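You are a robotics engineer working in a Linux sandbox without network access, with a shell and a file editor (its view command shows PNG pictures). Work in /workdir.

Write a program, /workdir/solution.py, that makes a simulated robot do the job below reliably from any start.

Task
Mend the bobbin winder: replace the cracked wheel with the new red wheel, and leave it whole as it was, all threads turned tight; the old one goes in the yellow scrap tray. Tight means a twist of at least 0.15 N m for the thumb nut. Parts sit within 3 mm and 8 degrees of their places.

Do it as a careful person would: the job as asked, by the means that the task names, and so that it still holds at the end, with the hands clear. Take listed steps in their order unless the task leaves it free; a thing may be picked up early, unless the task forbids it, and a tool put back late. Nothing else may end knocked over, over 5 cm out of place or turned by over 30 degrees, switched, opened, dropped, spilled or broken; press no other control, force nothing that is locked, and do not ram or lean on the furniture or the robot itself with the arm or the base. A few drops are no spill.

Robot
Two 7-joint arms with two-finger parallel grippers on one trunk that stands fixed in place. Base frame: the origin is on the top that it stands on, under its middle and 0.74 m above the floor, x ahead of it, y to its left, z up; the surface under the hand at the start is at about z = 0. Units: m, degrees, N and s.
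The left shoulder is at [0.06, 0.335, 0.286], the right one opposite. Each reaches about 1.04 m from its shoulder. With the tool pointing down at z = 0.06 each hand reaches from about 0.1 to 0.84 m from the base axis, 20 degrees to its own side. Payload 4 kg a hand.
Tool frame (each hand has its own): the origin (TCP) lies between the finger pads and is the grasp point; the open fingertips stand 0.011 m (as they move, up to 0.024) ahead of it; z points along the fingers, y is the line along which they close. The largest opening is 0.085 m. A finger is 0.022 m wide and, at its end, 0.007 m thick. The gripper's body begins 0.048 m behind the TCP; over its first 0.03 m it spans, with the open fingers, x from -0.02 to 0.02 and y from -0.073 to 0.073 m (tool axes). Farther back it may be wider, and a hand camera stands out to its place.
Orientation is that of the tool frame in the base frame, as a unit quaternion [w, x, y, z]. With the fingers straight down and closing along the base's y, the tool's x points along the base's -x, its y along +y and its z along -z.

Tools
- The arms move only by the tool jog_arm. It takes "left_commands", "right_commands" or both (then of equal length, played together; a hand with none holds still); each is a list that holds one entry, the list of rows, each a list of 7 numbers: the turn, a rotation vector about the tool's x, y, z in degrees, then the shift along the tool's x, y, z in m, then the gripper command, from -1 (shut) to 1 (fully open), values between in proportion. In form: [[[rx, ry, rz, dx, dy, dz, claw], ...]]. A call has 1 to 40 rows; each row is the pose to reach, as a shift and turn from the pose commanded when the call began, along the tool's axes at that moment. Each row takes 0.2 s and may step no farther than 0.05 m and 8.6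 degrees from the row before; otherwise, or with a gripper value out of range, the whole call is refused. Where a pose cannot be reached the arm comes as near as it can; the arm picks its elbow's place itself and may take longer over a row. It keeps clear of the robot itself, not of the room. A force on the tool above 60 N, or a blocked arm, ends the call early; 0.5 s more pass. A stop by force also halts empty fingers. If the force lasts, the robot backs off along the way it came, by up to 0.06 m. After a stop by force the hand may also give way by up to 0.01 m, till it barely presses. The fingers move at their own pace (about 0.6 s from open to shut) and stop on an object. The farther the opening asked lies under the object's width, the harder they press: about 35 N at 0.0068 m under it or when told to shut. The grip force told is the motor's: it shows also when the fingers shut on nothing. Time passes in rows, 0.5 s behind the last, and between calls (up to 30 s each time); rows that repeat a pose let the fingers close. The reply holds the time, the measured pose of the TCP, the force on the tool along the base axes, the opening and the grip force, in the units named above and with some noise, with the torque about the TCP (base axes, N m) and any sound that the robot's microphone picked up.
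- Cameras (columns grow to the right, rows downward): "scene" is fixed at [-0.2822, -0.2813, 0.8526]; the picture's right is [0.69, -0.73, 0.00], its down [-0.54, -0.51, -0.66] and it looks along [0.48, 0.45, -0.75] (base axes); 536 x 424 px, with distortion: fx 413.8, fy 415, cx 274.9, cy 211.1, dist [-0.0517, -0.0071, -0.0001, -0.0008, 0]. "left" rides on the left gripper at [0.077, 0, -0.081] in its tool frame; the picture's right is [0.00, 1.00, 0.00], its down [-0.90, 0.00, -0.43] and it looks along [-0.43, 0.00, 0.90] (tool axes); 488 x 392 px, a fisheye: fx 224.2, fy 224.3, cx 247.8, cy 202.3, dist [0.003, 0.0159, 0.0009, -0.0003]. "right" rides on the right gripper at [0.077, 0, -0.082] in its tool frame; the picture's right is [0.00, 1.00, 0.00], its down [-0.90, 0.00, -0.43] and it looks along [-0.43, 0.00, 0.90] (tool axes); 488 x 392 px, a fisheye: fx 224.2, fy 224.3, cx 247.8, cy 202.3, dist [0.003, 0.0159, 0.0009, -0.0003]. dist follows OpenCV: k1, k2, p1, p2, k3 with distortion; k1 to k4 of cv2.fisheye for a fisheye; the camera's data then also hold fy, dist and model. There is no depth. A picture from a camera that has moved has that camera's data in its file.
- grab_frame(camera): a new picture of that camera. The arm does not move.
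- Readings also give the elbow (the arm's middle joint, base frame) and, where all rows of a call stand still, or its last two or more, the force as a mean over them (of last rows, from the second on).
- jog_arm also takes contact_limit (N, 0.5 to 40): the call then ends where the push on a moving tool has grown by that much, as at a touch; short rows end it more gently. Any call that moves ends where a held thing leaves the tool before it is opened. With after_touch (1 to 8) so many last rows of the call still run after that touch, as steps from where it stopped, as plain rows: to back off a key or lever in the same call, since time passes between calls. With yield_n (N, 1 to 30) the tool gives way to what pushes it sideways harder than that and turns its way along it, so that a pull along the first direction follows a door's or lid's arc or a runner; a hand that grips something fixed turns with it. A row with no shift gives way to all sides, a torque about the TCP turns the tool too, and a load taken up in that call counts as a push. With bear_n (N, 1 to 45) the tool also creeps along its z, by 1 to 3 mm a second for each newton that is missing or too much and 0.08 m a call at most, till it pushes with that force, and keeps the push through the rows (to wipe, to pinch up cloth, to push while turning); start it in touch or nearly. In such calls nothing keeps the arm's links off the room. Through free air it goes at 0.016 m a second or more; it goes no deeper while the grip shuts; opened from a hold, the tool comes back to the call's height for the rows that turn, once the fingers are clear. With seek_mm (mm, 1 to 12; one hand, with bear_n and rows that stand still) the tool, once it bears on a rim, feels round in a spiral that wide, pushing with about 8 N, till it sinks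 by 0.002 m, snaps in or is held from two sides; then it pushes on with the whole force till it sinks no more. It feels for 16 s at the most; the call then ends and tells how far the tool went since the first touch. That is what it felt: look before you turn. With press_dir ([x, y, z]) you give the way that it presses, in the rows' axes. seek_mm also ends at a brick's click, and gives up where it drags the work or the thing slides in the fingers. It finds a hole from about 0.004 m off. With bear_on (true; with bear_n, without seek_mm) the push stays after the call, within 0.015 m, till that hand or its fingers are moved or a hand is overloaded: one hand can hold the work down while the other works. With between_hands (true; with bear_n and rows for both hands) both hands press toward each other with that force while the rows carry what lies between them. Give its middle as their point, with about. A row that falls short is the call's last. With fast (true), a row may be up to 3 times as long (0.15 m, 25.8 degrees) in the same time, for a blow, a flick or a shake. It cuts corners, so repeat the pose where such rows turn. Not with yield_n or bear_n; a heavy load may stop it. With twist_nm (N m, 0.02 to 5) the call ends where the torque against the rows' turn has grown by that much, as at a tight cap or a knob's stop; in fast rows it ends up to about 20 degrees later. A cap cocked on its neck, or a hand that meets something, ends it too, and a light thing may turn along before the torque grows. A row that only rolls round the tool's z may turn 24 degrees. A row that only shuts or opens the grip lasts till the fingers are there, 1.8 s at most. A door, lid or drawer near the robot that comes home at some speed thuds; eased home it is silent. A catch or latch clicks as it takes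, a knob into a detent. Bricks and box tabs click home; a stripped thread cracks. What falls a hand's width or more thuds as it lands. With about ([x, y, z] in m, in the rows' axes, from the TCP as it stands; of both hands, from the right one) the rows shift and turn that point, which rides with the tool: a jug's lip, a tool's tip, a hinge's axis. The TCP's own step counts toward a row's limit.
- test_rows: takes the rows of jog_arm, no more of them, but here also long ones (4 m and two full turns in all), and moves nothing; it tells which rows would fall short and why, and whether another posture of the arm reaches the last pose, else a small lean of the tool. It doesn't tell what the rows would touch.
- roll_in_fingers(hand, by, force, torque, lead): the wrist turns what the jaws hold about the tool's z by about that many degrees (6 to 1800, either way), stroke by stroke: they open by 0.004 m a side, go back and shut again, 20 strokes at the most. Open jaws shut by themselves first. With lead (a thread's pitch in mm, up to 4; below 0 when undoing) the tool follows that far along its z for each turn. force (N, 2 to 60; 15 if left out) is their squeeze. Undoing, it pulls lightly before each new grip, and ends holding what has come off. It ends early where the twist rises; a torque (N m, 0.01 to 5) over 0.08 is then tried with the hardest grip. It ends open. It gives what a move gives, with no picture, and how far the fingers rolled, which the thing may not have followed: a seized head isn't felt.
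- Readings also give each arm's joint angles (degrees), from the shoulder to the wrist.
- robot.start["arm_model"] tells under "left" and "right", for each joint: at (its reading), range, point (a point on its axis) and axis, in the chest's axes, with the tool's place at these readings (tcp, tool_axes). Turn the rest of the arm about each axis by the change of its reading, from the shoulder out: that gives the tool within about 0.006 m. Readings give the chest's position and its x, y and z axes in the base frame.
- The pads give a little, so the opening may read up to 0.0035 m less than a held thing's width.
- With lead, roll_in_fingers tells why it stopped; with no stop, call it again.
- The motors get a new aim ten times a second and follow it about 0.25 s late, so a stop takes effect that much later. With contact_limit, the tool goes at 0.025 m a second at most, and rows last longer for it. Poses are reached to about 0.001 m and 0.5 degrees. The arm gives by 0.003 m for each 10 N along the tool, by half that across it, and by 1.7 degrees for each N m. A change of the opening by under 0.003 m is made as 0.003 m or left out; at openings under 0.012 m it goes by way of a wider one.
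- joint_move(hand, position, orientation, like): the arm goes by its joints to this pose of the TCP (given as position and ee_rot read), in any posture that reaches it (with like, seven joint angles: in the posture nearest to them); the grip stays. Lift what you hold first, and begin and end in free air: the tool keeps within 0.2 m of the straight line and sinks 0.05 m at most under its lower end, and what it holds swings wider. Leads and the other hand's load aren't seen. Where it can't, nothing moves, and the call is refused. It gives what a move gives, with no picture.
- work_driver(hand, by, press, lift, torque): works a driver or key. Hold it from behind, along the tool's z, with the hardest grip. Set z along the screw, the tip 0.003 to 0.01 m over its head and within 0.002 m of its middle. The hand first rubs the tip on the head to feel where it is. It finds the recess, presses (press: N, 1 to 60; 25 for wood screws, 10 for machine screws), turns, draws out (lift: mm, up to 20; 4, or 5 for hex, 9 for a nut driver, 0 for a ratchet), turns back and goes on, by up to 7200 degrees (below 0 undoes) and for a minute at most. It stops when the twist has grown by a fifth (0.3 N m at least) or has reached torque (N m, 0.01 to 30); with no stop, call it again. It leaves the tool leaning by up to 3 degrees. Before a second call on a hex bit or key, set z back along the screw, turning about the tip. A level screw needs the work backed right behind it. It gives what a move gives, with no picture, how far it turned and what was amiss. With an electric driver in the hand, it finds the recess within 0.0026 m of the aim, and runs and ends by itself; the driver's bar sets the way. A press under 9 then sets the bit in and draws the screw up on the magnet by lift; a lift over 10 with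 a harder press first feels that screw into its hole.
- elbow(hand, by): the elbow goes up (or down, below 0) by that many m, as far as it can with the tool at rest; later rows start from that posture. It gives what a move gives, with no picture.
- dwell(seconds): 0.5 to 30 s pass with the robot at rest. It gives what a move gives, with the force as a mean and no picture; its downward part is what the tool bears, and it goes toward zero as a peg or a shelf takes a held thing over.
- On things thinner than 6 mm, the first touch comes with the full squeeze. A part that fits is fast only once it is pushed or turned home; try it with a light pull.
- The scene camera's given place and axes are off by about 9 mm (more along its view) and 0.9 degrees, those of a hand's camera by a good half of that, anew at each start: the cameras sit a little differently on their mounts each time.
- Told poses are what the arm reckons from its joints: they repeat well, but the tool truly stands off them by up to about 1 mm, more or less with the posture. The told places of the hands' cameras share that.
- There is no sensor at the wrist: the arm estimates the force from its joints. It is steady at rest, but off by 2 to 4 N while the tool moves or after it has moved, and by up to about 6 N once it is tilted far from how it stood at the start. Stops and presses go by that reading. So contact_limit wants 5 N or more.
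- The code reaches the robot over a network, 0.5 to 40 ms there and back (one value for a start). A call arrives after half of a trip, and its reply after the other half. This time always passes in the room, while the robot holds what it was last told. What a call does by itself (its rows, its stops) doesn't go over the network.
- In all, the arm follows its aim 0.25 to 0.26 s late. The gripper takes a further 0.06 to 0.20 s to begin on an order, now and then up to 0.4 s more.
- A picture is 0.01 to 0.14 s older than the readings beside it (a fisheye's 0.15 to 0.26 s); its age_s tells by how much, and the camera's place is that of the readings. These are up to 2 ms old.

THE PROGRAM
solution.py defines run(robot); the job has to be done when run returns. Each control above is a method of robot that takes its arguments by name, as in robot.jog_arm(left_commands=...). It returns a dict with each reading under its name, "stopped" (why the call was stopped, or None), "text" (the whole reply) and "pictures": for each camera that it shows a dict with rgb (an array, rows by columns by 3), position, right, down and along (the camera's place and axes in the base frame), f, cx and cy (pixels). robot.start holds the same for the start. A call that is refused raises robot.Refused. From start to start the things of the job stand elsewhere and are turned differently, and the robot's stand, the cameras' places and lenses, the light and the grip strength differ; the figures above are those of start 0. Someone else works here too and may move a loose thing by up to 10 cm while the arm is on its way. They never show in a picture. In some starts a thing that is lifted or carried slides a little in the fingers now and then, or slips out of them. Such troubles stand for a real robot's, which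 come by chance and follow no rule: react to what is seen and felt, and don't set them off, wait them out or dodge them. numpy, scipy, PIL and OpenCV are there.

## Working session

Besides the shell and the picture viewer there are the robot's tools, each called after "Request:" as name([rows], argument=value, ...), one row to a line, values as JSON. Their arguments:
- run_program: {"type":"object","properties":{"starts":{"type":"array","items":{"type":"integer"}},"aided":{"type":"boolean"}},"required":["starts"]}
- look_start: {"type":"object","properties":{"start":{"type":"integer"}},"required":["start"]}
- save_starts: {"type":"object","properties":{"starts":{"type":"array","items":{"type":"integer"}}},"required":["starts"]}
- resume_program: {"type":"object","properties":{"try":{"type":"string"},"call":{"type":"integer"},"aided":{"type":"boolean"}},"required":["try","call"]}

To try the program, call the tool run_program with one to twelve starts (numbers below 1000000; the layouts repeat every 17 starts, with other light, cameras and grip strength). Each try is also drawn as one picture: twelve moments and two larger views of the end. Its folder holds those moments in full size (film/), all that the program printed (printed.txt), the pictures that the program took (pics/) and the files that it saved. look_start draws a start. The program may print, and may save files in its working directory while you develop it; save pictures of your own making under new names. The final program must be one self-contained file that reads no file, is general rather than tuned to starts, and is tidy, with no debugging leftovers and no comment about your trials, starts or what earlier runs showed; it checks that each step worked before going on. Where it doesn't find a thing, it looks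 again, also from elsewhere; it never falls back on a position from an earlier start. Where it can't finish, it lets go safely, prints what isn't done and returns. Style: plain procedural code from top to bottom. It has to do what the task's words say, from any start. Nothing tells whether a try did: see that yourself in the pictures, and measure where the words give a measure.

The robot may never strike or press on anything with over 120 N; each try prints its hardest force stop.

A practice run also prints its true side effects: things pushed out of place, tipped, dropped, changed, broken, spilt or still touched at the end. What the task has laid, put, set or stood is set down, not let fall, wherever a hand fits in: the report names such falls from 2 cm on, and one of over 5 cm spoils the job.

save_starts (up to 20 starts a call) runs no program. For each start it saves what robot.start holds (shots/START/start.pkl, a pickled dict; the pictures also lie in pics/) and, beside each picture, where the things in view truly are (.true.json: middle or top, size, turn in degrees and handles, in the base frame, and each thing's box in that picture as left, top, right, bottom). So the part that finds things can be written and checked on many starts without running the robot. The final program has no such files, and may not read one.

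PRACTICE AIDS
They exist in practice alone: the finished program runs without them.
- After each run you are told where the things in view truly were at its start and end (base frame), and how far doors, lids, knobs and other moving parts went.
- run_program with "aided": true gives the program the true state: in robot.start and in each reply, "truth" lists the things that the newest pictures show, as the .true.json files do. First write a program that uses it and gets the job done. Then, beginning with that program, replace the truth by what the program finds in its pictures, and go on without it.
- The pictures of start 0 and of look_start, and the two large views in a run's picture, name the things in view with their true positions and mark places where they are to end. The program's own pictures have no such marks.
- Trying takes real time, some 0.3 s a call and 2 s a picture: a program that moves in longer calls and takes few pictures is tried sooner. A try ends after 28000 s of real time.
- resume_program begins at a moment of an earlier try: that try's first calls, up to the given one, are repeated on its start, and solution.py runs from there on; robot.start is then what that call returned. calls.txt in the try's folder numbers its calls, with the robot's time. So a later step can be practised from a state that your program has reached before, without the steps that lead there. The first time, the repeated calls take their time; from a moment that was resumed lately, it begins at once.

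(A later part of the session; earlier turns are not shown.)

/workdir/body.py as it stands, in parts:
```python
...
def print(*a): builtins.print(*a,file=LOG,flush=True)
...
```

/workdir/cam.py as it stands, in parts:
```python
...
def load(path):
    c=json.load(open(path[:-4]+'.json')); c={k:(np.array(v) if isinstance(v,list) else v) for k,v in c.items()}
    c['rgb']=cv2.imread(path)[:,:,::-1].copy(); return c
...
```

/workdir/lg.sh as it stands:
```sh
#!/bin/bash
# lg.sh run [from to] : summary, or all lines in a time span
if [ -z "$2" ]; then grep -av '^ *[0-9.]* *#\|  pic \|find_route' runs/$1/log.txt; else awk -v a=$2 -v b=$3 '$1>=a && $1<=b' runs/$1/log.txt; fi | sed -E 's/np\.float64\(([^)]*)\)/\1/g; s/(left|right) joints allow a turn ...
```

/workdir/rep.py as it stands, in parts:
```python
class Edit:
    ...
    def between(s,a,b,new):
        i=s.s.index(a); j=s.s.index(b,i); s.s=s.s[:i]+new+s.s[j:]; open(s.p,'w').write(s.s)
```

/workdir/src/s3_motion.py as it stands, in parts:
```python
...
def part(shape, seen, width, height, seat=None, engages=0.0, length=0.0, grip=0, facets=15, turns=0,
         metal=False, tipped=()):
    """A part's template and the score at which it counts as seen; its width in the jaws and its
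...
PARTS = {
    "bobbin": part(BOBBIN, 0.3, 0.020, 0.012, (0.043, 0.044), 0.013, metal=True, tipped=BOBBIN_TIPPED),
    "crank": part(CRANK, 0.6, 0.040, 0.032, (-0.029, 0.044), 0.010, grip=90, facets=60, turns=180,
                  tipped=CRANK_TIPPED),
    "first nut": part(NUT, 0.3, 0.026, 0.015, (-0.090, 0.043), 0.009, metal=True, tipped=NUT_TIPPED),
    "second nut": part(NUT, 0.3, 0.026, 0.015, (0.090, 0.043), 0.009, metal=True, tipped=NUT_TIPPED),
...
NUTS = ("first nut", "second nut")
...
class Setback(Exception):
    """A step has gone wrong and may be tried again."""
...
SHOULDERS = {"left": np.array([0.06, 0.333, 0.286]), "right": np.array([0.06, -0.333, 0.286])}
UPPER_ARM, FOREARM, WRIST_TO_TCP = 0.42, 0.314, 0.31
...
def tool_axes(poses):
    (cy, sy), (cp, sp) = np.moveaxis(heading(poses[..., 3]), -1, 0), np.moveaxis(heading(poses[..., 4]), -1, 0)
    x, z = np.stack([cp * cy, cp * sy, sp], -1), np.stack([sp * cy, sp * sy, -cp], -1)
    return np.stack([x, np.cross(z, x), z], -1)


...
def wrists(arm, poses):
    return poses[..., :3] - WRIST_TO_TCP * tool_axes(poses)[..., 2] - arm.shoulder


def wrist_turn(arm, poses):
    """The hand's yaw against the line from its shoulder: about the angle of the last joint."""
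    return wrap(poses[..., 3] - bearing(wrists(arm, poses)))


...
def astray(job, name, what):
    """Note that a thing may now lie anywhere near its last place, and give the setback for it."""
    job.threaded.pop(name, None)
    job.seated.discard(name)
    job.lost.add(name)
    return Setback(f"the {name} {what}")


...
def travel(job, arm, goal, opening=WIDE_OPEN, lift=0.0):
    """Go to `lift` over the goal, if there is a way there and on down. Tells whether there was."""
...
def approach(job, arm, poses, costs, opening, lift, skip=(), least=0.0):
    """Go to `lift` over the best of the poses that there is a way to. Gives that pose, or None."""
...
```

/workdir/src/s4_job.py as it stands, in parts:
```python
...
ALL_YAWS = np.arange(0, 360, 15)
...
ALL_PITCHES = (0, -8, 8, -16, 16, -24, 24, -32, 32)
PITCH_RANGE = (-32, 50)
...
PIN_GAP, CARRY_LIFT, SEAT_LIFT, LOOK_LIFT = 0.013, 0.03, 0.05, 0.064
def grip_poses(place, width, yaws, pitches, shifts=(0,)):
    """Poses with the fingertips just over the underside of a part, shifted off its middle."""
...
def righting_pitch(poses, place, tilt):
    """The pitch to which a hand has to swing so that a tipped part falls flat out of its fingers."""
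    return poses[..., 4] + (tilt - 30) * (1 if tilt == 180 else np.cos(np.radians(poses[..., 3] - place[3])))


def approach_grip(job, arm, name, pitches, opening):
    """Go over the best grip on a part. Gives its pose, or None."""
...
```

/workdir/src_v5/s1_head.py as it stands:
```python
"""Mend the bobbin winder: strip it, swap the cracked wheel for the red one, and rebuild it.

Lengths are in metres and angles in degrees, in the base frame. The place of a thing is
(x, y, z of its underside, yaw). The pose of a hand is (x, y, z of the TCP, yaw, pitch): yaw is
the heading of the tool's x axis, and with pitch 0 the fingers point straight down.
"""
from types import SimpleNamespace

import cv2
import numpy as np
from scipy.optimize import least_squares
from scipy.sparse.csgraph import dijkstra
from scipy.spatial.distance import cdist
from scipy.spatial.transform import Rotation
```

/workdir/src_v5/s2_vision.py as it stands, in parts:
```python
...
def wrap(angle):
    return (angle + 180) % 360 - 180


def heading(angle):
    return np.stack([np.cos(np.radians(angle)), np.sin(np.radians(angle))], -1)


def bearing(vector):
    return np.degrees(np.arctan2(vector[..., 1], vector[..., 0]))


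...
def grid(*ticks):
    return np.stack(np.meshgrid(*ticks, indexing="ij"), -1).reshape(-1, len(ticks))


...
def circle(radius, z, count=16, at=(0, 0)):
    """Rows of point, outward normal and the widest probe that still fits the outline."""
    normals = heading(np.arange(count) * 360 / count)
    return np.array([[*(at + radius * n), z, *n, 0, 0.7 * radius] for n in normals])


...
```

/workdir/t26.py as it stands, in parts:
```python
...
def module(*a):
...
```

```bash
cd /workdir && for r in $(ls runs | cut -c1-3 | sort -u); do n=0; sl=0; st=0; h=0; for d in runs/${r}_*; do n=$((n+1)); sl=$((sl+$(grep -c 'slipped' $d/printed.txt 2>/dev/null))); st=$((st+$(grep -c 'Stopped' $d/printed.txt))); grep -q '_cycles' $d/solution.py && h=1; done; echo "$r runs $n slips $sl stopped $st harness $h"; done; grep -l Stopped runs/01[0-9]*/printed.txt runs/02*/printed.txt | while read f; do echo $f $(grep Stopped $f | cut -c1-90); done
```

```text
002 runs 1 slips 0 stopped 0 harness 0
003 runs 1 slips 0 stopped 0 harness 0
004 runs 1 slips 0 stopped 0 harness 0
005 runs 1 slips 0 stopped 0 harness 0
006 runs 1 slips 0 stopped 0 harness 0
007 runs 1 slips 0 stopped 0 harness 0
008 runs 8 slips 0 stopped 0 harness 0
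009 runs 4 slips 0 stopped 0 harness 0
010 runs 4 slips 0 stopped 3 harness 0
011 runs 12 slips 0 stopped 9 harness 0
012 runs 4 slips 0 stopped 0 harness 0
013 runs 12 slips 0 stopped 1 harness 0
014 runs 12 slips 0 stopped 0 harness 1
015 runs 1 slips 0 stopped 0 harness 0
016 runs 12 slips 0 stopped 2 harness 1
018 runs 12 slips 0 stopped 12 harness 0
019 runs 12 slips 0 stopped 0 harness 0
020 runs 12 slips 0 stopped 0 harness 0
021 runs 3 slips 0 stopped 0 harness 0
022 runs 12 slips 6 stopped 1 harness 0
023 runs 1 slips 1 stopped 0 harness 0
024 runs 1 slips 0 stopped 0 harness 0
025 runs 1 slips 0 stopped 0 harness 0
026 runs 1 slips 0 stopped 0 harness 0
027 runs 1 slips 0 stopped 0 harness 0
028 runs 1 slips 0 stopped 0 harness 0
029 runs 6 slips 3 stopped 0 harness 1
runs/010_start1/printed.txt Stopped because there is no room to set the cracked wheel down. Not done: put the cracked
runs/010_start11/printed.txt Stopped because there is no room to set the cracked wheel down. Not done: put the cracked
runs/010_start2/printed.txt Stopped because row 2 steps farther than a row can; nothing moved. Not done: fit the first
runs/011_start1/printed.txt Stopped because the cover was not between the fingers. Not done: take off the cover; put t
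runs/011_start11/printed.txt Stopped because there is no clear way for the left hand. Not done: put the cracked wheel i
runs/011_start12/printed.txt Stopped because 1.190588235294117 is not a number from -1 to 1. Not done: find the winder,
runs/011_start16/printed.txt Stopped because neither hand can reach the second nut. Not done: take off the second nut;
runs/011_start2/printed.txt Stopped because neither hand can reach the first nut. Not done: fit the first nut; fit the
runs/011_start5/printed.txt Stopped because there is no clear way for the left hand. Not done: put the cracked wheel i
runs/011_start6/printed.txt Stopped because there is no clear way for the left hand. Not done: put the cracked wheel i
runs/011_start7/printed.txt Stopped because there is no clear way for the left hand. Not done: put the cracked wheel i
runs/011_start8/printed.txt Stopped because neither hand can reach the tray. Not done: put the cracked wheel in the tr
runs/013_start26/printed.txt Stopped because the crank was not between the fingers. Not done: fit the crank; fit the bo
runs/016_start55/printed.txt Stopped because row 1 steps farther than a row can; nothing moved. Not done: harness.
runs/016_start67/printed.txt Stopped because the left hand did not get where it was sent. Not done: find the winder, th
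runs/018_start62/printed.txt Stopped because the tray was not found. Not done: put the cracked wheel in the tray; fit t
runs/018_start67/printed.txt Stopped because the tray was not found. Not done: put the cracked wheel in the tray; fit t
runs/018_start68/printed.txt Stopped because the tray was not found. Not done: put the cracked wheel in the tray; fit t
runs/018_start70/printed.txt Stopped because the tray was not found. Not done: put the cracked wheel in the tray; fit t
runs/018_start74/printed.txt Stopped because the tray was not found. Not done: put the cracked wheel in the tray; fit t
runs/018_start76/printed.txt Stopped because the tray was not found. Not done: put the cracked wheel in the tray; fit t
runs/018_start78/printed.txt Stopped because the tray was not found. Not done: put the cracked wheel in the tray; fit t
runs/018_start79/printed.txt Stopped because the tray was not found. Not done: put the cracked wheel in the tray; fit t
runs/018_start80/printed.txt Stopped because the tray was not found. Not done: put the cracked wheel in the tray; fit t
runs/018_start81/printed.txt Stopped because the tray was not found. Not done: put the cracked wheel in the tray; fit t
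runs/018_start83/printed.txt Stopped because the cracked wheel was not between the fingers. Not done: put the cracked w
runs/018_start84/printed.txt Stopped because the tray was not found. Not done: put the cracked wheel in the tray; fit t
runs/022_start220/printed.txt Stopped because the red wheel was not between the fingers. Not done: fit the red wheel; fi
```

```bash
cd /workdir && for d in runs/01[0-9]* runs/02[0-3]*; do grep -q '_cycles' $d/solution.py && continue; [ -f $d/log.txt ] || continue; grep -a -A40 'slipped out' $d/log.txt | grep -a 'search_all' | head -1 | sed -E "s/np\.float64\(([^)]*)\)/\1/g; s/.*search_all \(//; s/^/$(basename $d) /" | cut -c1-150; done | head -60
```

```text
018_start76 'cover', 0, [0.2298, -0.2512, 0.034, -44.8], 0.35, 'TRUE [0.231, -0.251] z[0.034, 0.043] yaw -45.0 tilt 0 d=[-1.2, -0.2]') cpu 23.1
019_start84 'cover', 0, [0.2319, -0.2516, 0.0356, -44.6], 0.36, 'TRUE [0.23, -0.252] z[0.034, 0.043] yaw -46.0 tilt 0 d=[1.9, 0.4]') cpu 27.1
019_start86 'first nut', 0, [0.172, -0.099, 0.0, 0.0], 0.44, 'TRUE [0.173, -0.1] z[0.0, 0.015] yaw 4.0 tilt 0 d=[-1.0, 1.0]') 
019_start88 'second nut', 180, [0.2483, 0.0283, 0.0, 0.0], 0.31, 'TRUE [0.249, 0.029] z[0.0, 0.015] yaw -132.0 tilt 180 d=[-0.7, -0.7]') 
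019_start90 'second nut', 0, [0.3332, -0.2653, 0.0, 0.0], 0.46, 'TRUE [0.331, -0.265] z[0.0, 0.015] yaw 48.0 tilt 0 d=[2.2, -0.3]') 
019_start92 'crank', 0, [0.2093, -0.2309, 0.0435, -37.8], 0.32, 'TRUE [0.21, -0.231] z[0.044, 0.076] yaw -44.0 tilt 0 d=[-0.7, 0.1]') cpu 3.5
021_start206 'second nut', 0, [0.3275, -0.2268, 0.0, 0.0], 0.32, 'TRUE [0.327, -0.226] z[0.0, 0.015] yaw 28.0 tilt 0 d=[0.5, -0.8]') 
021_start84 'cover', 0, [0.2292, -0.251, 0.0332, -45.9], 0.39, 'TRUE [0.23, -0.251] z[0.034, 0.043] yaw -46.0 tilt 0 d=[-0.8, -0.0]') cpu 24.6
023_start220 'first nut', 180, [0.1868, -0.3222, 0.0, 0.0], 0.37, 'TRUE [0.187, -0.323] z[0.0, 0.015] yaw 35.0 tilt 180 d=[-0.2, 0.8]') 
```

```bash
cd /workdir && F() { W=${5:-190} ./lg.sh 029_start$1 $2 $3 | grep "$4" | sed -E 's/ el \[[^]]*\]//; s/J\[[^]]*\]//; s/\{.contact_limit.: ([0-9]+)\}/c\1/; s/TRUE/T/; s/(left|right) hand would fall short//; s/search_all//; s/ d=\[.*//; s/Setback //'; }; P='search_all\|hold \|!!\|approach.*None'; echo "--- 11 crank"; F 11 396 1406 "$P" | head -14; echo "--- 12 nut"; F 12 208 1235 "$P" | head -24; echo "--- 12 crank"; F 12 1236 1488 "$P" | head -8;  echo "--- 12 bobbin"; F 12 1617 2363 "$P" | head -8; echo "--- 12 wheel"; F 12 2571 3358 "$P" | head -8; echo "--- 2 wheel"; F 2 3220 3432 "$P" | head -5;  echo "--- 7 nut"; F 7 842 1910 "$P" | head -22
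```

```text
--- 11 crank
 410.1  ('crank', 0, [0.2309, -0.1649, 0.0, -135.6], 0.08, 'T [0.225, -0.163] z[-0.01, 0.051] yaw -124.0 tilt 90
 425.4  ('crank', 0, [0.2297, -0.1679, 0.0037, -146.3], 0.11, 'T [0.225, -0.163] z[-0.01, 0.051] yaw -124.0 tilt 90
 437.1 !! the crank was not between the fingers in close_on
 448.0  ('crank', 0, [0.2282, -0.1649, 0.0002, -153.9], 0.07, 'T [0.224, -0.163] z[-0.01, 0.051] yaw -116.0 tilt 90
 459.6  ('crank', 0, [0.2307, -0.1646, 0.0, -142.4], 0.12, 'T [0.224, -0.163] z[-0.01, 0.051] yaw -116.0 tilt 90
 459.6 approach left None 
 459.6 approach left None 
 465.7 approach right None 
 475.9  ('crank', 0, [0.232, -0.1646, 0.0, -122.6], 0.1, 'T [0.224, -0.163] z[-0.01, 0.051] yaw -116.0 tilt 90
 492.1  ('crank', 0, [0.2317, -0.1651, 0.0, -123.3], 0.11, 'T [0.224, -0.163] z[-0.01, 0.051] yaw -116.0 tilt 90
 519.4  ('crank', 0, [0.227, -0.1691, 0.0, -149.6], 0.08, 'T [0.224, -0.163] z[-0.01, 0.051] yaw -116.0 tilt 90
 544.4  ('crank', 0, [0.2302, -0.1654, 0.0, -143.3], 0.12, 'T [0.224, -0.163] z[-0.01, 0.051] yaw -116.0 tilt 90
 572.1  ('crank', 0, [0.2308, -0.1656, 0.0, -125.9], 0.12, 'T [0.224, -0.163] z[-0.01, 0.051] yaw -116.0 tilt 90
 572.1 approach left None 
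--- 12 nut
 215.7  ('first nut', 90, [0.1264, -0.187, 0.0, 142.9], 0.08, 'T [0.123, -0.187] z[-0.005, 0.028] yaw -65.0 tilt 49
 226.6  ('first nut', 90, [0.0856, -0.0549, 0.0, 156.8], 0.14, 'T [0.123, -0.187] z[-0.005, 0.028] yaw -65.0 tilt 49
 244.5 !! the first nut was not between the fingers in close_on
 259.7  ('first nut', 90, [0.0738, -0.042, 0.0, 167.1], 0.17, 'T [0.123, -0.187] z[-0.005, 0.028] yaw -65.0 tilt 49
 271.8 !! the first nut was not between the fingers in close_on
 294.3  ('first nut', 90, [0.0728, -0.0366, 0.0, -178.6], 0.14, 'T [0.123, -0.187] z[-0.005, 0.028] yaw -65.0 tilt 49
 294.3 approach left None 
 294.3 approach left None 
 300.3 approach right None 
 322.5  ('first nut', 90, [0.0738, -0.0412, 0.0, 163.2], 0.14, 'T [0.123, -0.187] z[-0.005, 0.028] yaw -65.0 tilt 49
 336.2  ('first nut', 0, [0.1197, -0.185, 0.0, 0.0], 0.07, 'T [0.123, -0.187] z[-0.005, 0.028] yaw -65.0 tilt 49
 369.3  ('first nut', 90, [0.0729, -0.0379, 0.0, -173.6], 0.16, 'T [0.123, -0.187] z[-0.005, 0.028] yaw -65.0 tilt 49
 399.2  ('first nut', 90, [0.0728, -0.0424, 0.0, -195.0], 0.12, 'T [0.123, -0.187] z[-0.005, 0.028] yaw -65.0 tilt 49
 423.4  ('first nut', 90, [0.0669, -0.0535, 0.0, 117.5], 0.15, 'T [0.123, -0.187] z[-0.005, 0.028] yaw -65.0 tilt 49
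 423.4 approach left None 
 423.4 approach left None 
 430.0 approach right None 
 444.9  ('first nut', 90, [0.0663, -0.0519, 0.0, 121.0], 0.18, 'T [0.123, -0.187] z[-0.005, 0.028] yaw -65.0 tilt 49
 450.4  ('first nut', 90, [0.0701, -0.0486, 0.0, 141.0], 0.18, 'T [0.123, -0.187] z[-0.005, 0.028] yaw -65.0 tilt 49
 485.4  ('first nut', 90, [0.0724, -0.0437, 0.0, -201.5], 0.12, 'T [0.123, -0.187] z[-0.005, 0.028] yaw -65.0 tilt 49
 519.9  ('first nut', 90, [0.0716, -0.0468, 0.0, 141.4], 0.14, 'T [0.123, -0.187] z[-0.005, 0.028] yaw -65.0 tilt 49
 545.3  ('first nut', 90, [0.0728, -0.0368, 0.0, 187.9], 0.16, 'T [0.123, -0.187] z[-0.005, 0.028] yaw -65.0 tilt 49
 558.3 !! the first nut was not between the fingers in close_on
 576.8  ('first nut', 90, [0.0706, -0.0478, 0.0, 135.3], 0.15, 'T [0.123, -0.187] z[-0.005, 0.028] yaw -65.0 tilt 49
--- 12 crank
1239.8 !! the crank is not where it was in find
1248.7  ('crank', 0, [0.0735, -0.0306, 0.0, -56.7], 0.36, 'T [0.073, -0.031] z[0.0, 0.032] yaw -60.0 tilt 0
1248.7 approach left None 
1248.7 approach left None 
1253.4 approach right None 
1271.5  ('crank', 0, [0.0732, -0.0309, 0.0, -63.5], 0.18, 'T [0.073, -0.031] z[0.0, 0.032] yaw -60.0 tilt 0
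1271.5 approach left None 
1271.5 approach left None 
--- 12 bobbin
1624.5  ('bobbin', 90, [0.336, -0.2072, 0.0, -31.2], 0.14, 'T [0.337, -0.207] z[-0.001, 0.021] yaw -125.0 tilt 90
1624.5 approach left None 
1624.5 approach left None 
1629.0 approach right None 
1641.1  ('bobbin', 90, [0.3364, -0.2071, 0.0, -38.6], 0.14, 'T [0.337, -0.207] z[-0.001, 0.021] yaw -125.0 tilt 90
1641.1 approach left None 
1641.1 approach left None 
1645.4 approach right None 
--- 12 wheel
2582.1  ('red wheel', 90, [0.3117, -0.1897, 0.0, -135.0], -0.08, 'T [0.32, -0.188] z[-0.005, 0.038] yaw 4.0 tilt 47
2594.2  ('red wheel', 0, [0.3167, -0.1936, 0.0, 0.0], -0.1, 'T [0.32, -0.188] z[-0.005, 0.038] yaw 4.0 tilt 47
2613.1  ('red wheel', 0, [0.3168, -0.1937, 0.0, 0.0], -0.09, 'T [0.32, -0.188] z[-0.005, 0.038] yaw 4.0 tilt 47
2637.0  ('red wheel', 0, [0.3151, -0.1923, 0.0, 0.0], -0.09, 'T [0.32, -0.188] z[-0.005, 0.038] yaw 4.0 tilt 47
2656.6  ('red wheel', 0, [0.3177, -0.1945, 0.0, 0.0], -0.04, 'T [0.32, -0.188] z[-0.005, 0.038] yaw 4.0 tilt 47
2656.6 approach left None 
2682.5 !! the red wheel was not between the fingers in close_on
2698.9  ('red wheel', 0, [0.3153, -0.1925, 0.0, 0.0], -0.08, 'T [0.32, -0.188] z[-0.005, 0.038] yaw 4.0 tilt 47
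--- 2 wheel
3231.6  ('red wheel', 90, [0.034, -0.0804, 0.0, -137.1], -0.0, 'T [0.022, -0.065] z[-0.004, 0.038] yaw -68.0 tilt 90
3248.7  ('red wheel', 90, [0.0215, -0.0645, 0.0, -158.5], 0.17, 'T [0.022, -0.065] z[-0.004, 0.038] yaw -68.0 tilt 90
3248.7 approach left None 
3248.7 approach left None 
3257.0 approach right None 
--- 7 nut
 852.9  ('first nut', 0, [0.1482, -0.166, 0.0, 0.0], 0.04, 'T [0.294, -0.315] z[0.043, 0.057] yaw -45.0 tilt 0
 865.1  ('first nut', 0, [0.2821, -0.3049, 0.0564, 0.0], 0.05, 'T [0.294, -0.315] z[0.043, 0.057] yaw -45.0 tilt 0
 874.8 approach left None cpu 4.6
 874.8 approach left None cpu 4.6
 901.2  ('first nut', 90, [-0.1786, 0.0133, 0.0, 90.0], 0.12, 'T [0.175, 0.395] z[0.0, 0.015] yaw 126.0 tilt 180
 901.2 approach left None 
 901.2 approach left None 
 901.2 !! there is no clear way back for the left hand in pick
 904.4 approach left None cpu 3.3
 904.4 approach left None cpu 2.9
 904.4 approach left None cpu 3.1
 904.4  ('first nut', 90, [-0.0249, -0.0784, 0.0, -121.8], 0.1, 'T [0.294, -0.315] z[0.043, 0.057] yaw -45.0 tilt 0
 926.2  ('first nut', 90, [0.0961, 0.0151, 0.0, 104.6], -0.19, 'T [0.294, -0.315] z[0.043, 0.057] yaw -45.0 tilt 0
 937.0 approach left None cpu 4.3
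 937.0 approach left None cpu 4.2
 962.4  ('first nut', 90, [-0.1167, 0.0047, 0.0, 64.6], 0.11, 'T [0.175, 0.395] z[0.0, 0.015] yaw 126.0 tilt 180
 992.9 approach left None cpu 3.2
 992.9 approach left None cpu 3.2
 992.9  ('first nut', 90, [-0.088, 0.0668, 0.0, 7.8], -0.04, 'T [0.175, 0.395] z[0.0, 0.015] yaw 126.0 tilt 180
1052.7  ('first nut', 90, [0.0588, 0.2299, 0.0, -19.6], -0.01, 'T [0.175, 0.395] z[0.0, 0.015] yaw 126.0 tilt 180
1052.7 approach left None 
1052.7 approach left None 
```

```bash
cd /workdir && F() { W=${5:-190} ./lg.sh 029_start$1 $2 $3 | grep "$4" | sed -E 's/J\[[^]]*\]//; s/\{.contact_limit.: ([0-9]+)\}/c\1/; s/TRUE/T/; s/(left|right) hand would fall short//; s/search_all//; s/ d=\[.*//; s/Setback //; s/ F \[[^]]*\]//'; }; F 16 856.2 906 '#\|approach\|!!\|hold' 150 | head -30; F 16 905 907 'test:\|NONE' 230 | head -6; echo; echo '--- 7'; F 7 645 775 '!!\|STOP.*[^h]$\|out of reach' 250 | grep -v elb | head -12; F 7 880 902 '#\|test:' 200 | tail -8
```

```text
 864.6   #724 l jog 6  [0.1437, 0.117, 0.1183, 193.0, 0.2] w 0.0851 0.1 el [0.12, 0.28, 0.7]  
 866.5   #725 l jog 7  [0.289, 0.2062, 0.0755, 223.0, 0.1] w 0.0851 0.0 el [0.2, 0.28, 0.68]  
 868.4   #726 l jog 7  [0.4035, 0.1018, 0.2003, 179.2, -0.2] w 0.0851 0.1 el [0.21, 0.29, 0.68]  
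 870.4   #727 l jog 7  [0.4142, 0.0688, 0.2566, 226.1, -0.1] w 0.0851 0.2 el [0.2, 0.27, 0.68]  
 872.3   #728 l jog 7  [0.4252, 0.036, 0.3126, -87.6, 0.1] w 0.0851 0.0 el [0.19, 0.24, 0.67]  
 874.2   #729 l jog 7  [0.4366, 0.0036, 0.3697, -41.5, 0.0] w 0.0851 0.1 el [0.2, 0.21, 0.66]  
 877.6   #731 r jog 12  [0.2315, -0.4033, 0.1549, -37.8, -14.3] w 0.0464 0.1 el [0.11, -0.37, 0.7]  
 879.0   #732 r jog 4  [0.2189, -0.372, 0.1339, -14.8, -17.7] w 0.0464 0.1 el [0.15, -0.37, 0.7]  
 880.3   #733 r jog 4  [0.2049, -0.3398, 0.1134, 8.0, -20.5] w 0.0464 0.0 el [0.18, -0.36, 0.69]  
 881.6   #734 r jog 4  [0.1903, -0.3077, 0.0918, 30.7, -24.3] w 0.0464 0.1 el [0.23, -0.33, 0.67]  
 881.6 approach right [0.1907, -0.3079, 0.0283, 390.6, -24.0] 
 882.8   #736 r jog 3  [0.1903, -0.3081, 0.0531, 30.7, -23.7] w 0.0464 0.1 el [0.28, -0.31, 0.64]  
 884.9   #737 r jog 8 c8 [0.191, -0.3078, 0.0284, 30.5, -23.6] w 0.0464 0.1 el [0.31, -0.3, 0.62]  J[300.0, -270.
 886.0   #738 r jog 1  [0.1909, -0.3079, 0.0284, 30.6, -23.9] w 0.026 31.8 el [0.31, -0.29, 0.62]  
 886.0 hold first nut [ 5.3 -0.  28.7] pitch -24.0 -> -24 
 887.4   #739 r jog 4  [0.191, -0.3077, 0.0638, 30.6, -23.9] w 0.026 32.0 el [0.27, -0.32, 0.65]  
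 888.9   #741 r jog 4  [0.1668, -0.2786, 0.0912, 47.4, -24.0] w 0.026 31.7 el [0.23, -0.29, 0.67]  
 890.1   #742 r elb 0 {'by': 0.3} [0.1671, -0.2785, 0.0912, 47.4, -24.0] w 0.026 31.7 el [0.21, -0.27, 0.67]  right hand out of rea
 891.5   #743 r jog 4  [0.1429, -0.2487, 0.119, 64.0, -24.0] w 0.026 32.0 el [0.17, -0.26, 0.69]  
 892.8   #744 r jog 4  [0.118, -0.2198, 0.1473, 80.6, -23.7] w 0.026 31.9 el [0.14, -0.27, 0.7]  
 893.9   #745 r jog 3  [0.0876, -0.2227, 0.131, 96.1, -23.9] w 0.026 31.7 el [0.14, -0.24, 0.69]  
 895.4   #746 r elb 0 {'by': 0.3} [0.0879, -0.2225, 0.131, 96.1, -24.0] w 0.026 31.8 el [0.09, -0.24, 0.69]  right hand out of re
 896.5   #747 r jog 3  [0.0562, -0.2268, 0.1142, 111.4, -24.0] w 0.026 31.6 el [0.08, -0.21, 0.69]  
 898.1   #748 r jog 5  [0.0151, -0.2021, 0.0631, 135.5, -24.0] w 0.026 31.9 el [0.01, -0.12, 0.65]  
 899.3   #749 r elb 0 {'by': 0.3} [0.0153, -0.2022, 0.0633, 135.4, -23.9] w 0.026 31.9 el [-0.02, -0.14, 0.65]  right hand out of 
 899.3 approach right [0.0154, -0.2017, 0.0284, 135.4, -24.0] 
 902.8   #750 r jog 18 c6 [0.0156, -0.2009, 0.0284, 135.4, -23.9] w 0.026 31.5 el [-0.05, -0.1, 0.62] STOP row 15
 904.1   #751 r jog 1  [0.0156, -0.2009, 0.0284, 135.4, -23.9] w 0.0401 0.0 el [-0.05, -0.1, 0.62]  
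 905.6   #752 r jog 5  [0.0156, -0.2021, 0.079, 135.4, -23.9] w 0.0401 0.1 el [-0.0, -0.16, 0.67]  
 905.6 !! there is no clear way back for the right hand in pick
 905.6   test: : row 5, 6, 7, 8 (row 5: joint 4 at its end (1 is at the shoulder); short by 0.069 m and 193.0 degrees; another posture of the arm reaches the 
 905.6   test: : row 7, 8 (row 7: joint 6, 7 at its end (1 is at the shoulder); short by 0.047 m and 105.0 degrees; another posture of the arm reaches the las

--- 7
 675.7   #510 l jog 5  [0.0621, -0.1681, 0.0666, 238.8, 47.0] w 0.0256 43.6 el [0.4, 0.15, 0.46] STOP row 5 : the arm was blocked (upper arm on something outside) | the left upper arm leant on something, up to 41 N
 675.7 !! the left hand did not get where it was sent in move
 688.6   #516 l jog 30 c6 [0.0635, -0.1686, 0.0247, 240.9, 50.1] w 0.0256 43.1 el [0.21, 0.03, 0.54] STOP row 20 : touch | hardest press of base, trunk or arm so far: 34 N | stops so far: 2
 732.2   #552 l jog 5  [0.0538, -0.167, 0.0621, 238.2, 45.5] w 0.0248 43.2 el [0.41, 0.15, 0.44] STOP row 5 : the arm was blocked (upper arm on something outside) | the left upper arm leant on something, up to 34 N
 732.2 !! the left hand did not get where it was sent in move
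 737.5   #556 l jog 4  [0.0498, -0.1697, 0.0676, 239.7, 49.5] w 0.0248 42.6 el [0.41, 0.15, 0.44] STOP row 4 : the arm was blocked (upper arm on something outside) | the left upper arm leant on something, up to 41 N
 737.5 !! the left hand did not get where it was sent in move
 746.8   #562 l jog 30 c6 [0.0492, -0.1844, 0.0315, 239.3, 50.1] w 0.0248 42.9 el [0.42, 0.13, 0.38] STOP row 14 : the arm was blocked | the left upper arm leant on something, up to 59 N | hardest
 748.7   #564 l jog 3  [0.044, -0.1817, 0.0437, 239.5, 50.1] w 0.04 0.1 el [0.42, 0.14, 0.39] STOP row 3 : the arm was blocked (upper arm on something outside) | the left upper arm leant on something, up to 45 N |
 748.7 !! the left hand did not get where it was sent in move
 771.6   #581 l jog 18 c6 [0.0352, -0.1636, 0.0266, 240.9, 0.2] w 0.0256 42.9 el [-0.02, 0.03, 0.57] STOP row 16 : touch | hardest press of base, trunk or arm so far: 53 N | stops so far: 6
 901.2   test: : row 2, 3, 4, 5, 6 (row 2: the arm would meet the robot's body; short by 0.02 m and 29.0 degrees; another posture of the arm reaches the last p
 901.2   test: : row 1, 2, 3, 4, 5 (row 1: the arm would meet the robot's body; short by 0.013 m and 19.0 degrees; another posture of the arm reaches the last 
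 901.2   test: : row 1, 2, 3, 4, 5, 6 (row 1: the arm would meet the robot's body; short by 0.006 m and 4.0 degrees; another posture of the arm reaches the las
 901.2   test: : row 1, 2, 3, 4, 5 (row 1: the arm would meet the robot's body; short by 0.019 m and 16.0 degrees; another posture of the arm reaches the last 
 901.2   test: : row 1, 2, 3 (row 1: the arm would meet the robot's body; short by 0.038 m and 14.0 degrees; another posture of the arm reaches the last pose)
 901.2   test: : row 1, 2, 3 (row 1: the arm would meet the robot's body; short by 0.067 m and 17.0 degrees; another posture of the arm reaches the last pose)
 901.2   test: : row 6, 7 (row 6: joint 5, 6 at its end (1 is at the shoulder); short by 0.081 m and 225.0 degrees; another posture of the arm reaches the last
 901.2   test: : row 5, 6 (row 5: joint 5, 6 at its end (1 is at the shoulder); short by 0.071 m and 169.0 degrees; another posture of the arm reaches the last
```

```bash
cd /workdir && F() { W=${5:-190} ./lg.sh 029_start$1 $2 $3 | grep "$4" | sed -E 's/J\[[^]]*\]//; s/\{.contact_limit.: ([0-9]+)\}/c\1/; s/TRUE/T/; s/(left|right) hand would fall short//; s/search_all//; s/ d=\[.*//; s/Setback //; s/ F \[[^]]*\]//; s/ w [0-9.]* [0-9.]*//; s/ +(left|right) hand out of.*//'; }; F 7 660 690 '#\|approach\|!!\|hold' 150 | head -30; echo; F 7 718 748 '#\|approach\|!!\|hold' 150 | head -30; grep -al 'leant on' runs/*/log.txt
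```

```text
 661.0   #500 l jog 3  [0.0427, -0.1595, 0.0527, 225.0, -32.1] el [0.01, -0.03, 0.5]   | stops so far: 
 662.9   #501 l jog 7 c8 [0.0428, -0.1594, 0.0283, 224.9, -31.9] el [0.01, -0.04, 0.48]  J[170.0, -
 663.9   #502 l jog 1  [0.0428, -0.1594, 0.0284, 224.9, -31.9] el [0.01, -0.04, 0.48]   | stops so fa
 663.9 hold first nut [ 7.9  0.  28.5] pitch -32.0 -> 50 askew
 665.6   #503 l jog 6 c16 [0.0427, -0.1599, 0.0411, 224.9, -31.9] el [0.0, -0.03, 0.49]  J[170.0,
 667.1   #504 l jog 5  [0.0428, -0.1596, 0.0807, 224.9, -31.9] el [0.01, -0.02, 0.51]   | stops so fa
 668.7   #506 l jog 4  [0.0525, -0.163, 0.0739, 224.9, -14.4] el [0.06, 0.02, 0.57]   | stops so far
 670.0   #507 l jog 4  [0.0638, -0.1682, 0.0654, 224.8, 3.2] el [0.13, 0.06, 0.6]   | stops so far:
 671.5   #508 l jog 5  [0.0642, -0.1677, 0.0652, 232.8, 26.5] el [0.23, 0.11, 0.6]   | stops so far
 674.0   #509 l elb 0 {'by': 0.3} [0.064, -0.1681, 0.0655, 232.9, 26.6] el [0.18, 0.1, 0.61]
 675.7   #510 l jog 5  [0.0621, -0.1681, 0.0666, 238.8, 47.0] el [0.4, 0.15, 0.46] STOP row 5 : the arm was blocked 
 675.7 !! the left hand did not get where it was sent in move
 679.9   #511 l elb 0 {'by': 0.3} [0.0621, -0.1681, 0.0666, 238.6, 47.1] el [0.23, 0.08, 0.58]
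 681.4   #512 l jog 5  [0.0618, -0.1679, 0.1208, 238.7, 46.8] el [0.23, 0.14, 0.62]   | hardest pres
 683.0   #514 l jog 4  [0.0644, -0.167, 0.0643, 240.9, 49.8] el [0.23, 0.07, 0.57]   | hardest press
 684.1   #515 l elb 0 {'by': 0.3} [0.0643, -0.1673, 0.0648, 240.9, 49.9] el [0.2, 0.06, 0.58]
 684.1 approach left [0.064, -0.1678, 0.0123, -119.3, 50.0] 
 688.6   #516 l jog 30 c6 [0.0635, -0.1686, 0.0247, 240.9, 50.1] el [0.21, 0.03, 0.54] STOP row 20
 689.5   #517 l jog 1  [0.0634, -0.1685, 0.0246, 240.9, 50.1] el [0.21, 0.03, 0.54]   | hardest pres

 718.4   #542 l elb 0 {'by': 0.3} [0.0528, -0.1872, 0.091, 242.5, -0.3] el [-0.01, 0.05, 0.6]
 718.4 approach left [0.0525, -0.1872, 0.0267, -117.2, 0.0] 
 719.5   #543 l jog 3  [0.0521, -0.1866, 0.0518, 242.9, 0.1] el [-0.02, 0.03, 0.57]   | hardest press of
 721.5   #544 l jog 7 c8 [0.0527, -0.1877, 0.0266, 242.9, 0.1] el [-0.02, 0.02, 0.56]  
 723.1   #545 l jog 1  [0.0528, -0.1877, 0.0265, 242.9, 0.1] el [-0.02, 0.02, 0.56]   | hardest press of
 723.1 hold first nut [-0.4  0.  13.5] pitch 0.0 -> 50 askew
 724.6   #546 l jog 5 c16 [0.0528, -0.1877, 0.0391, 242.9, 0.1] el [-0.02, 0.03, 0.57]  J[300.0, 
 726.1   #547 l jog 5  [0.0529, -0.188, 0.0798, 242.9, 0.1] el [-0.02, 0.05, 0.59]   | hardest press of
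 727.7   #549 l jog 4  [0.0641, -0.1678, 0.0656, 224.8, 3.3] el [0.0, 0.05, 0.6]   | hardest press of
 728.8   #550 l elb 0 {'by': 0.3} [0.0641, -0.1679, 0.0656, 224.9, 3.1] el [0.03, 0.05, 0.6]
 730.4   #551 l jog 5  [0.0603, -0.1681, 0.0634, 232.9, 26.7] el [0.17, 0.09, 0.61]   | hardest pres
 732.2   #552 l jog 5  [0.0538, -0.167, 0.0621, 238.2, 45.5] el [0.41, 0.15, 0.44] STOP row 5 : the arm was blocked 
 732.2 !! the left hand did not get where it was sent in move
 734.3   #553 l elb 0 {'by': 0.3} [0.056, -0.167, 0.062, 238.4, 45.5] el [0.36, 0.13, 0.51]
 735.8   #554 l jog 5  [0.0563, -0.1666, 0.1193, 238.4, 45.4] el [0.34, 0.17, 0.56]   | hardest pres
 737.5   #556 l jog 4  [0.0498, -0.1697, 0.0676, 239.7, 49.5] el [0.41, 0.15, 0.44] STOP row 4 : the arm was blocked 
 737.5 !! the left hand did not get where it was sent in move
 738.9   #557 l elb 0 {'by': 0.3} [0.0497, -0.1698, 0.0679, 239.5, 49.5] el [0.38, 0.14, 0.47]
 740.4   #558 l jog 5  [0.049, -0.1687, 0.1205, 239.5, 49.5] el [0.37, 0.17, 0.52]   | hardest press
 742.0   #560 l jog 4  [0.0506, -0.1822, 0.0628, 239.9, 50.1] el [0.41, 0.14, 0.42]   | the left upp
 743.6   #561 l elb 0 {'by': 0.3} [0.0556, -0.1826, 0.0619, 240.6, 50.2] el [0.39, 0.13, 0.46]
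 743.6 approach left [0.0557, -0.1825, 0.009, 240.7, 50.0] 
 746.8   #562 l jog 30 c6 [0.0492, -0.1844, 0.0315, 239.3, 50.1] el [0.42, 0.13, 0.38] STOP row 14
 747.7   #563 l jog 1  [0.0482, -0.1839, 0.0319, 239.2, 50.1] el [0.42, 0.13, 0.38]   | the left upper 
runs/014_start34/log.txt
runs/014_start35/log.txt
runs/014_start36/log.txt
runs/014_start39/log.txt
runs/014_start40/log.txt
runs/014_start42/log.txt
runs/014_start45/log.txt
runs/014_start49/log.txt
runs/016_start55/log.txt
runs/016_start62/log.txt
runs/016_start63/log.txt
runs/018_start62/log.txt
runs/018_start79/log.txt
runs/029_start7/log.txt
```

```bash
cd /workdir && cat > t30.py <<'E'
import numpy as np, dev, re, glob
from types import SimpleNamespace
g=dev.module('s1_head.py','s2_vision.py','s3_motion.py','s4_job.py'); globals().update(g)
rows=[]
for f in glob.glob('runs/029_*/log.txt')+glob.glob('runs/019_*/log.txt')+glob.glob('runs/016_*/log.txt')+glob.glob('runs/02[13]_*/log.txt'):
    for l in open(f,errors='ignore'):
        m=re.match(r'\s*[\d.]+\s+#\d+ ([lr]) jog \d+ (?:\{[^}]*\})? ?\[([^\]]*)\].* el \[([^\]]*)\]',l)
        if m: rows.append([m[1]=='l',*map(float,m[2].split(',')),*map(float,m[3].split(',')),'leant on' in l, '029' in f])
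R=np.array(rows,float); print(len(R))
out=[]
for side,name in ((1,'left'),(0,'right')):
    r=R[R[:,0]==side]; arm=SimpleNamespace(shoulder=SHOULDERS[name]); poses=r[:,1:6]
    wrist=wrists(arm,poses); span=np.linalg.norm(wrist,axis=-1)
    bend=np.arccos(np.clip((UPPER_ARM**2+span**2-FOREARM**2)/(2*UPPER_ARM*span),-1,1))
    rise=np.arcsin(wrist[:,2:]/span[:,None])+bend[:,None]
    o=heading(bearing(wrist)); elbow=UPPER_ARM*np.concatenate([np.cos(rise)*o,np.sin(rise)],-1)
    fa=(wrist-elbow)/FOREARM; z=tool_axes(poses)[...,2]; s=np.pad(heading(bearing(wrist)+90),((0,0),(0,1)))
    signed=np.degrees(np.arctan2(np.sum(np.cross(fa,z)*s,1),np.sum(fa*z,1))); lateral=np.degrees(np.arcsin(np.sum(z*s,1)))
    off=np.sum((r[:,6:9]-arm.shoulder)*s,1)
    out.append(np.column_stack([signed,lateral,off,r[:,9],span,poses[:,4]]))
O=np.vstack(out)
print('signed bend bin | lateral bin: count, 95% |offset|, max, leant')
for a,b in ((-90,-10),(-10,0),(0,10),(10,20),(20,30),(30,45),(45,70),(70,130)):
    line='%4d..%4d'%(a,b)
    for c,d in ((0,8),(8,20),(20,35),(35,60)):
        k=(O[:,0]>=a)&(O[:,0]<b)&(abs(O[:,1])>=c)&(abs(O[:,1])<d)
        line+=' | %5d %.2f %.2f %2d'%(k.sum(),np.percentile(abs(O[k,2]),95),abs(O[k,2]).max(),O[k,3].sum()) if k.any() else ' |'+' '*19
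    print(line)
E
python3 t30.py
```

```text
13881
signed bend bin | lateral bin: count, 95% |offset|, max, leant
 -90.. -10 |    15 0.07 0.08  0 |    20 0.13 0.30  0 |     7 0.26 0.27  2 |    18 0.27 0.28  6
 -10..   0 |     3 0.02 0.02  0 |    22 0.11 0.11  0 |    10 0.16 0.16  7 |     3 0.22 0.22  0
   0..  10 |    25 0.04 0.06  0 |    17 0.11 0.12  0 |     3 0.15 0.16  1 |     2 0.03 0.03  0
  10..  20 |    43 0.04 0.06  0 |    14 0.27 0.27  0 |     6 0.15 0.16  0 |     5 0.25 0.27  0
  20..  30 |   184 0.08 0.11  0 |    17 0.27 0.27  0 |    39 0.13 0.27  0 |     9 0.22 0.24  1
  30..  45 |  1776 0.25 0.29  0 |    57 0.14 0.26  0 |    34 0.17 0.20  0 |    12 0.22 0.24  0
  45..  70 |  6860 0.12 0.28  8 |   189 0.19 0.27  0 |    52 0.27 0.27  0 |     2 0.03 0.03  0
  70.. 130 |  4100 0.10 0.23  3 |   166 0.19 0.25  0 |   150 0.11 0.18  0 |     5 0.12 0.12  0
```

```bash
cd /workdir && cat >> t30.py <<'E'
import cv2
im=np.full((520,1040,3),255,np.uint8)
k=abs(O[:,5])>12
for sg,la,of,le,sp,pi in O[k]:
    x0=0 if sg<15 else 520
    cv2.circle(im,(int(x0+260+la*4.5),int(260-of*800)),5 if le else 2,(0,0,255) if le else (int(np.clip(255-2*sg,0,255)),int(np.clip(2*sg,0,200)),0),-1)
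for x0 in (0,520): cv2.line(im,(x0+260,0),(x0+260,520),(0,0,0)); cv2.line(im,(x0,260),(x0+520,260),(0,0,0))
cv2.imwrite('v/a.png',im)
E
python3 t30.py >/dev/null
```

```text
(no output)
```

View /workdir/v/a.png

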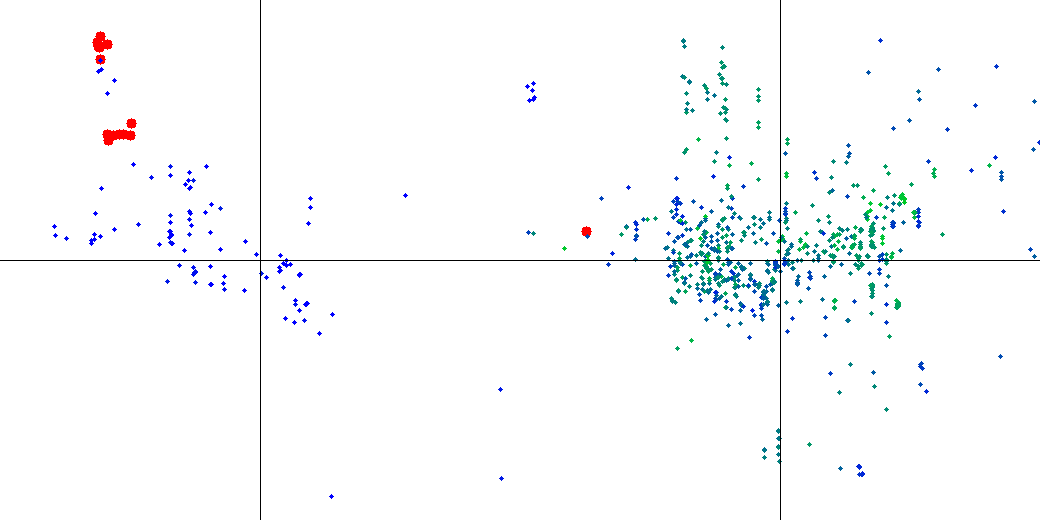

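```bash
cd /workdir && rm -rf src_v6 && cp -r src src_v6 && cat > /tmp/e1.py <<'E'
from rep import Edit
e=Edit('s3_motion.py')
e('''    """Whether the arm can take the poses without leaning backward, with its elbow up and off the
    walls, and with its wrist clear of the other shoulder."""
    wrist = wrists(arm, poses)
''','''    """Whether the arm can take the poses without leaning backward, with its elbow up and off the
    walls, and with its wrist clear of the other shoulder. The hand has to stay bent down from the
    forearm, as the elbow swings far out where the wrist is straight."""
    wrist, tool = wrists(arm, poses), tool_axes(poses)[..., 2]
''')
e('''    wrist_bend = np.sum((wrist - elbow) * tool_axes(poses)[..., 2], axis=-1) / FOREARM
''','''    forearm, sideways = (wrist - elbow) / FOREARM, heading(bearing(wrist) + 90)
    bent_down = np.sum(np.cross(forearm, tool)[..., :2] * sideways, -1) - 0.4 * abs(np.sum(tool[..., :2] * sideways, -1))
''')
e('''            & (wrist_room > 0.121) & (wrist_bend > np.cos(np.radians(112))) & (abs(wrist_turn(arm, poses)) < 160))
''','''            & (wrist_room > 0.121) & (bent_down > 0.08) & (np.sum(forearm * tool, -1) > np.cos(np.radians(112)))
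            & (abs(wrist_turn(arm, poses)) < 160))
''')
e('''    if arm.load and arm.width < PARTS[arm.load.name].width - 0.006:
''','''    if arm.load and arm.width < (EMPTY if arm.load.askew else PARTS[arm.load.name].width - 0.006):
''')
e('''WIDE_OPEN = 0.085
''','''WIDE_OPEN, EMPTY = 0.085, 0.005
''')
e('''    if not travel(job, arm, arm.home):
        raise Setback(f"there is no clear way back for the {arm.name} hand")
''','''    """Where there is no way home, the hand first backs out along its earlier ways."""
    retreat = arm.trail[-6:]
    while not travel(job, arm, arm.home):
        if not retreat:
            raise Setback(f"there is no clear way back for the {arm.name} hand")
        travel(job, arm, retreat.pop(), arm.opening)
''')
e=Edit('s4_job.py')
e.between('def approach_grip(','def feel_down(','''def approach_grip(job, arm, name, pitches, opening):
    """Go over the best grip on a part. Gives its pose, or None. Where no proper grip fits a small
    part that has gone astray, any grip will do to get it into the open."""
    thing, place, tilt = PARTS[name], job.places[name], job.tilts.get(name, 0)
    shares, facets = np.array([0, -0.2, 0.2, -0.4, 0.4]), thing.facets
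    if name in job.seated:
        pitches, shares = [0], shares[:1]
    if 0 < tilt < 180 or (name in job.seated and name not in NUTS):
        facets = 180
    turns = ALL_YAWS if name in job.lost and not thing.length else ALL_YAWS[ALL_YAWS % facets == 0]
    turn, _, share = grid(turns, ALL_PITCHES if tilt else pitches, shares).T
    yaws = place[3] - (0 if tilt else job.turns[name]) + turns
    poses = grip_poses(place, thing.width, yaws, ALL_PITCHES if tilt else pitches, shares * thing.shape.radius)
    costs = 2 * abs(share) + 6 * (turn % facets > 0)
    if tilt:
        wanted = righting_pitch(poses, place, tilt)
        swing = np.clip(wanted, *PITCH_RANGE)
        costs += (swing / 30) ** 2 + abs(wanted - swing) / 6
    elif thing.turns and name not in job.seated:
        costs += abs(wrap(turn)) / 30
    return approach(job, arm, poses, costs, opening, SEAT_LIFT if name in job.seated else LOOK_LIFT, [name], -0.002)


''')
e('''    if arm.opening or not -0.004 < arm.width - PARTS[name].width < (0.009 if job.tilts.get(name) else 0.004):
''','''    if arm.opening or not (arm.width > EMPTY if name in job.lost else held_square(arm, name)):
''')
e('''def feel_down(job, arm, pose):
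''','''def held_square(arm, name):
    return abs(arm.width - PARTS[name].width) < 0.004


def feel_down(job, arm, pose):
''')
e('''    if abs(arm.width - PARTS[name].width) > 0.004:
        raise astray(job, name, "is not on its stud")''','''    if not held_square(arm, name):
        raise astray(job, name, "is not on its stud")''')
e('''    askew = name in job.lost and (heaped or tilt > 0)
''','''    askew = name in job.lost and (heaped or tilt > 0 or not held_square(arm, name))
''')
e('''    if best[1] < -0.1:
''','''    if best[1] < -0.15:
''')
E
PYTHONPATH=. python3 /tmp/e1.py && grep -n "def grip_poses" -A12 src/s4_job.py && cat stress.sh fa.sh
```

```text
242:def grip_poses(place, width, yaws, pitches, shifts=(0,)):
243-    """Poses with the fingertips just over the underside of a part, shifted off its middle."""
244-    poses = grid([place[0]], [place[1]], [place[2] + TIP_GAP], yaws, pitches, shifts)
245-    poses, shifts, lean = poses[:, :5], poses[:, 5], np.sin(np.radians(poses[:, 4]))
246-    poses[:, :2] += (shifts + 0.008 * lean)[:, None] * heading(poses[:, 3])
247-    poses[:, 2] += 0.009 * abs(lean)
248-    poses[:, :3] -= tips_ahead(width) * tool_axes(poses)[..., 2]
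249-    return poses
250-
251-
252-def carrying(load, places, yaws, pitches):
253-    """Poses that bring a load to each of the places."""
254-    poses = np.array([[*place[:3], yaw, pitch] for place in places for yaw in yaws for pitch in pitches])
#!/bin/bash
# stress.sh from to
cd /workdir
python3 fake.py $(for s in $(seq $1 $2); do for i in 0 1 2 4 5 6 7 11; do echo $i:$s; done; done) > v/sa.txt 2>&1 &
python3 fake.py $(for s in $(seq $1 $2); do for i in 3 8 9 10 12 13 14 15 16; do echo $i:$s; done; done) > v/sb.txt 2>&1; wait
cat v/sa.txt v/sb.txt | grep -c ' OK '; cat v/sa.txt v/sb.txt | grep ' FAIL \|Stopped\|Error' | cut -c1-150
#!/bin/bash
# fa.sh seed : all layouts offline
python3 fake.py $(for i in 0 1 2 3 4 5 6 7 8; do echo $i:$1; done) > v/a.txt 2>&1 &
python3 fake.py $(for i in 9 10 11 12 13 14 15 16; do echo $i:$1; done) > v/b.txt 2>&1; wait
cat v/a.txt v/b.txt | cut -c1-${W:-200}
python3 mont.py v/m.png 6 0.6 v/f_{0,1,2,3,4,5,6,7,8,9,10,11,12,13,14,15,16}_$1.png
```

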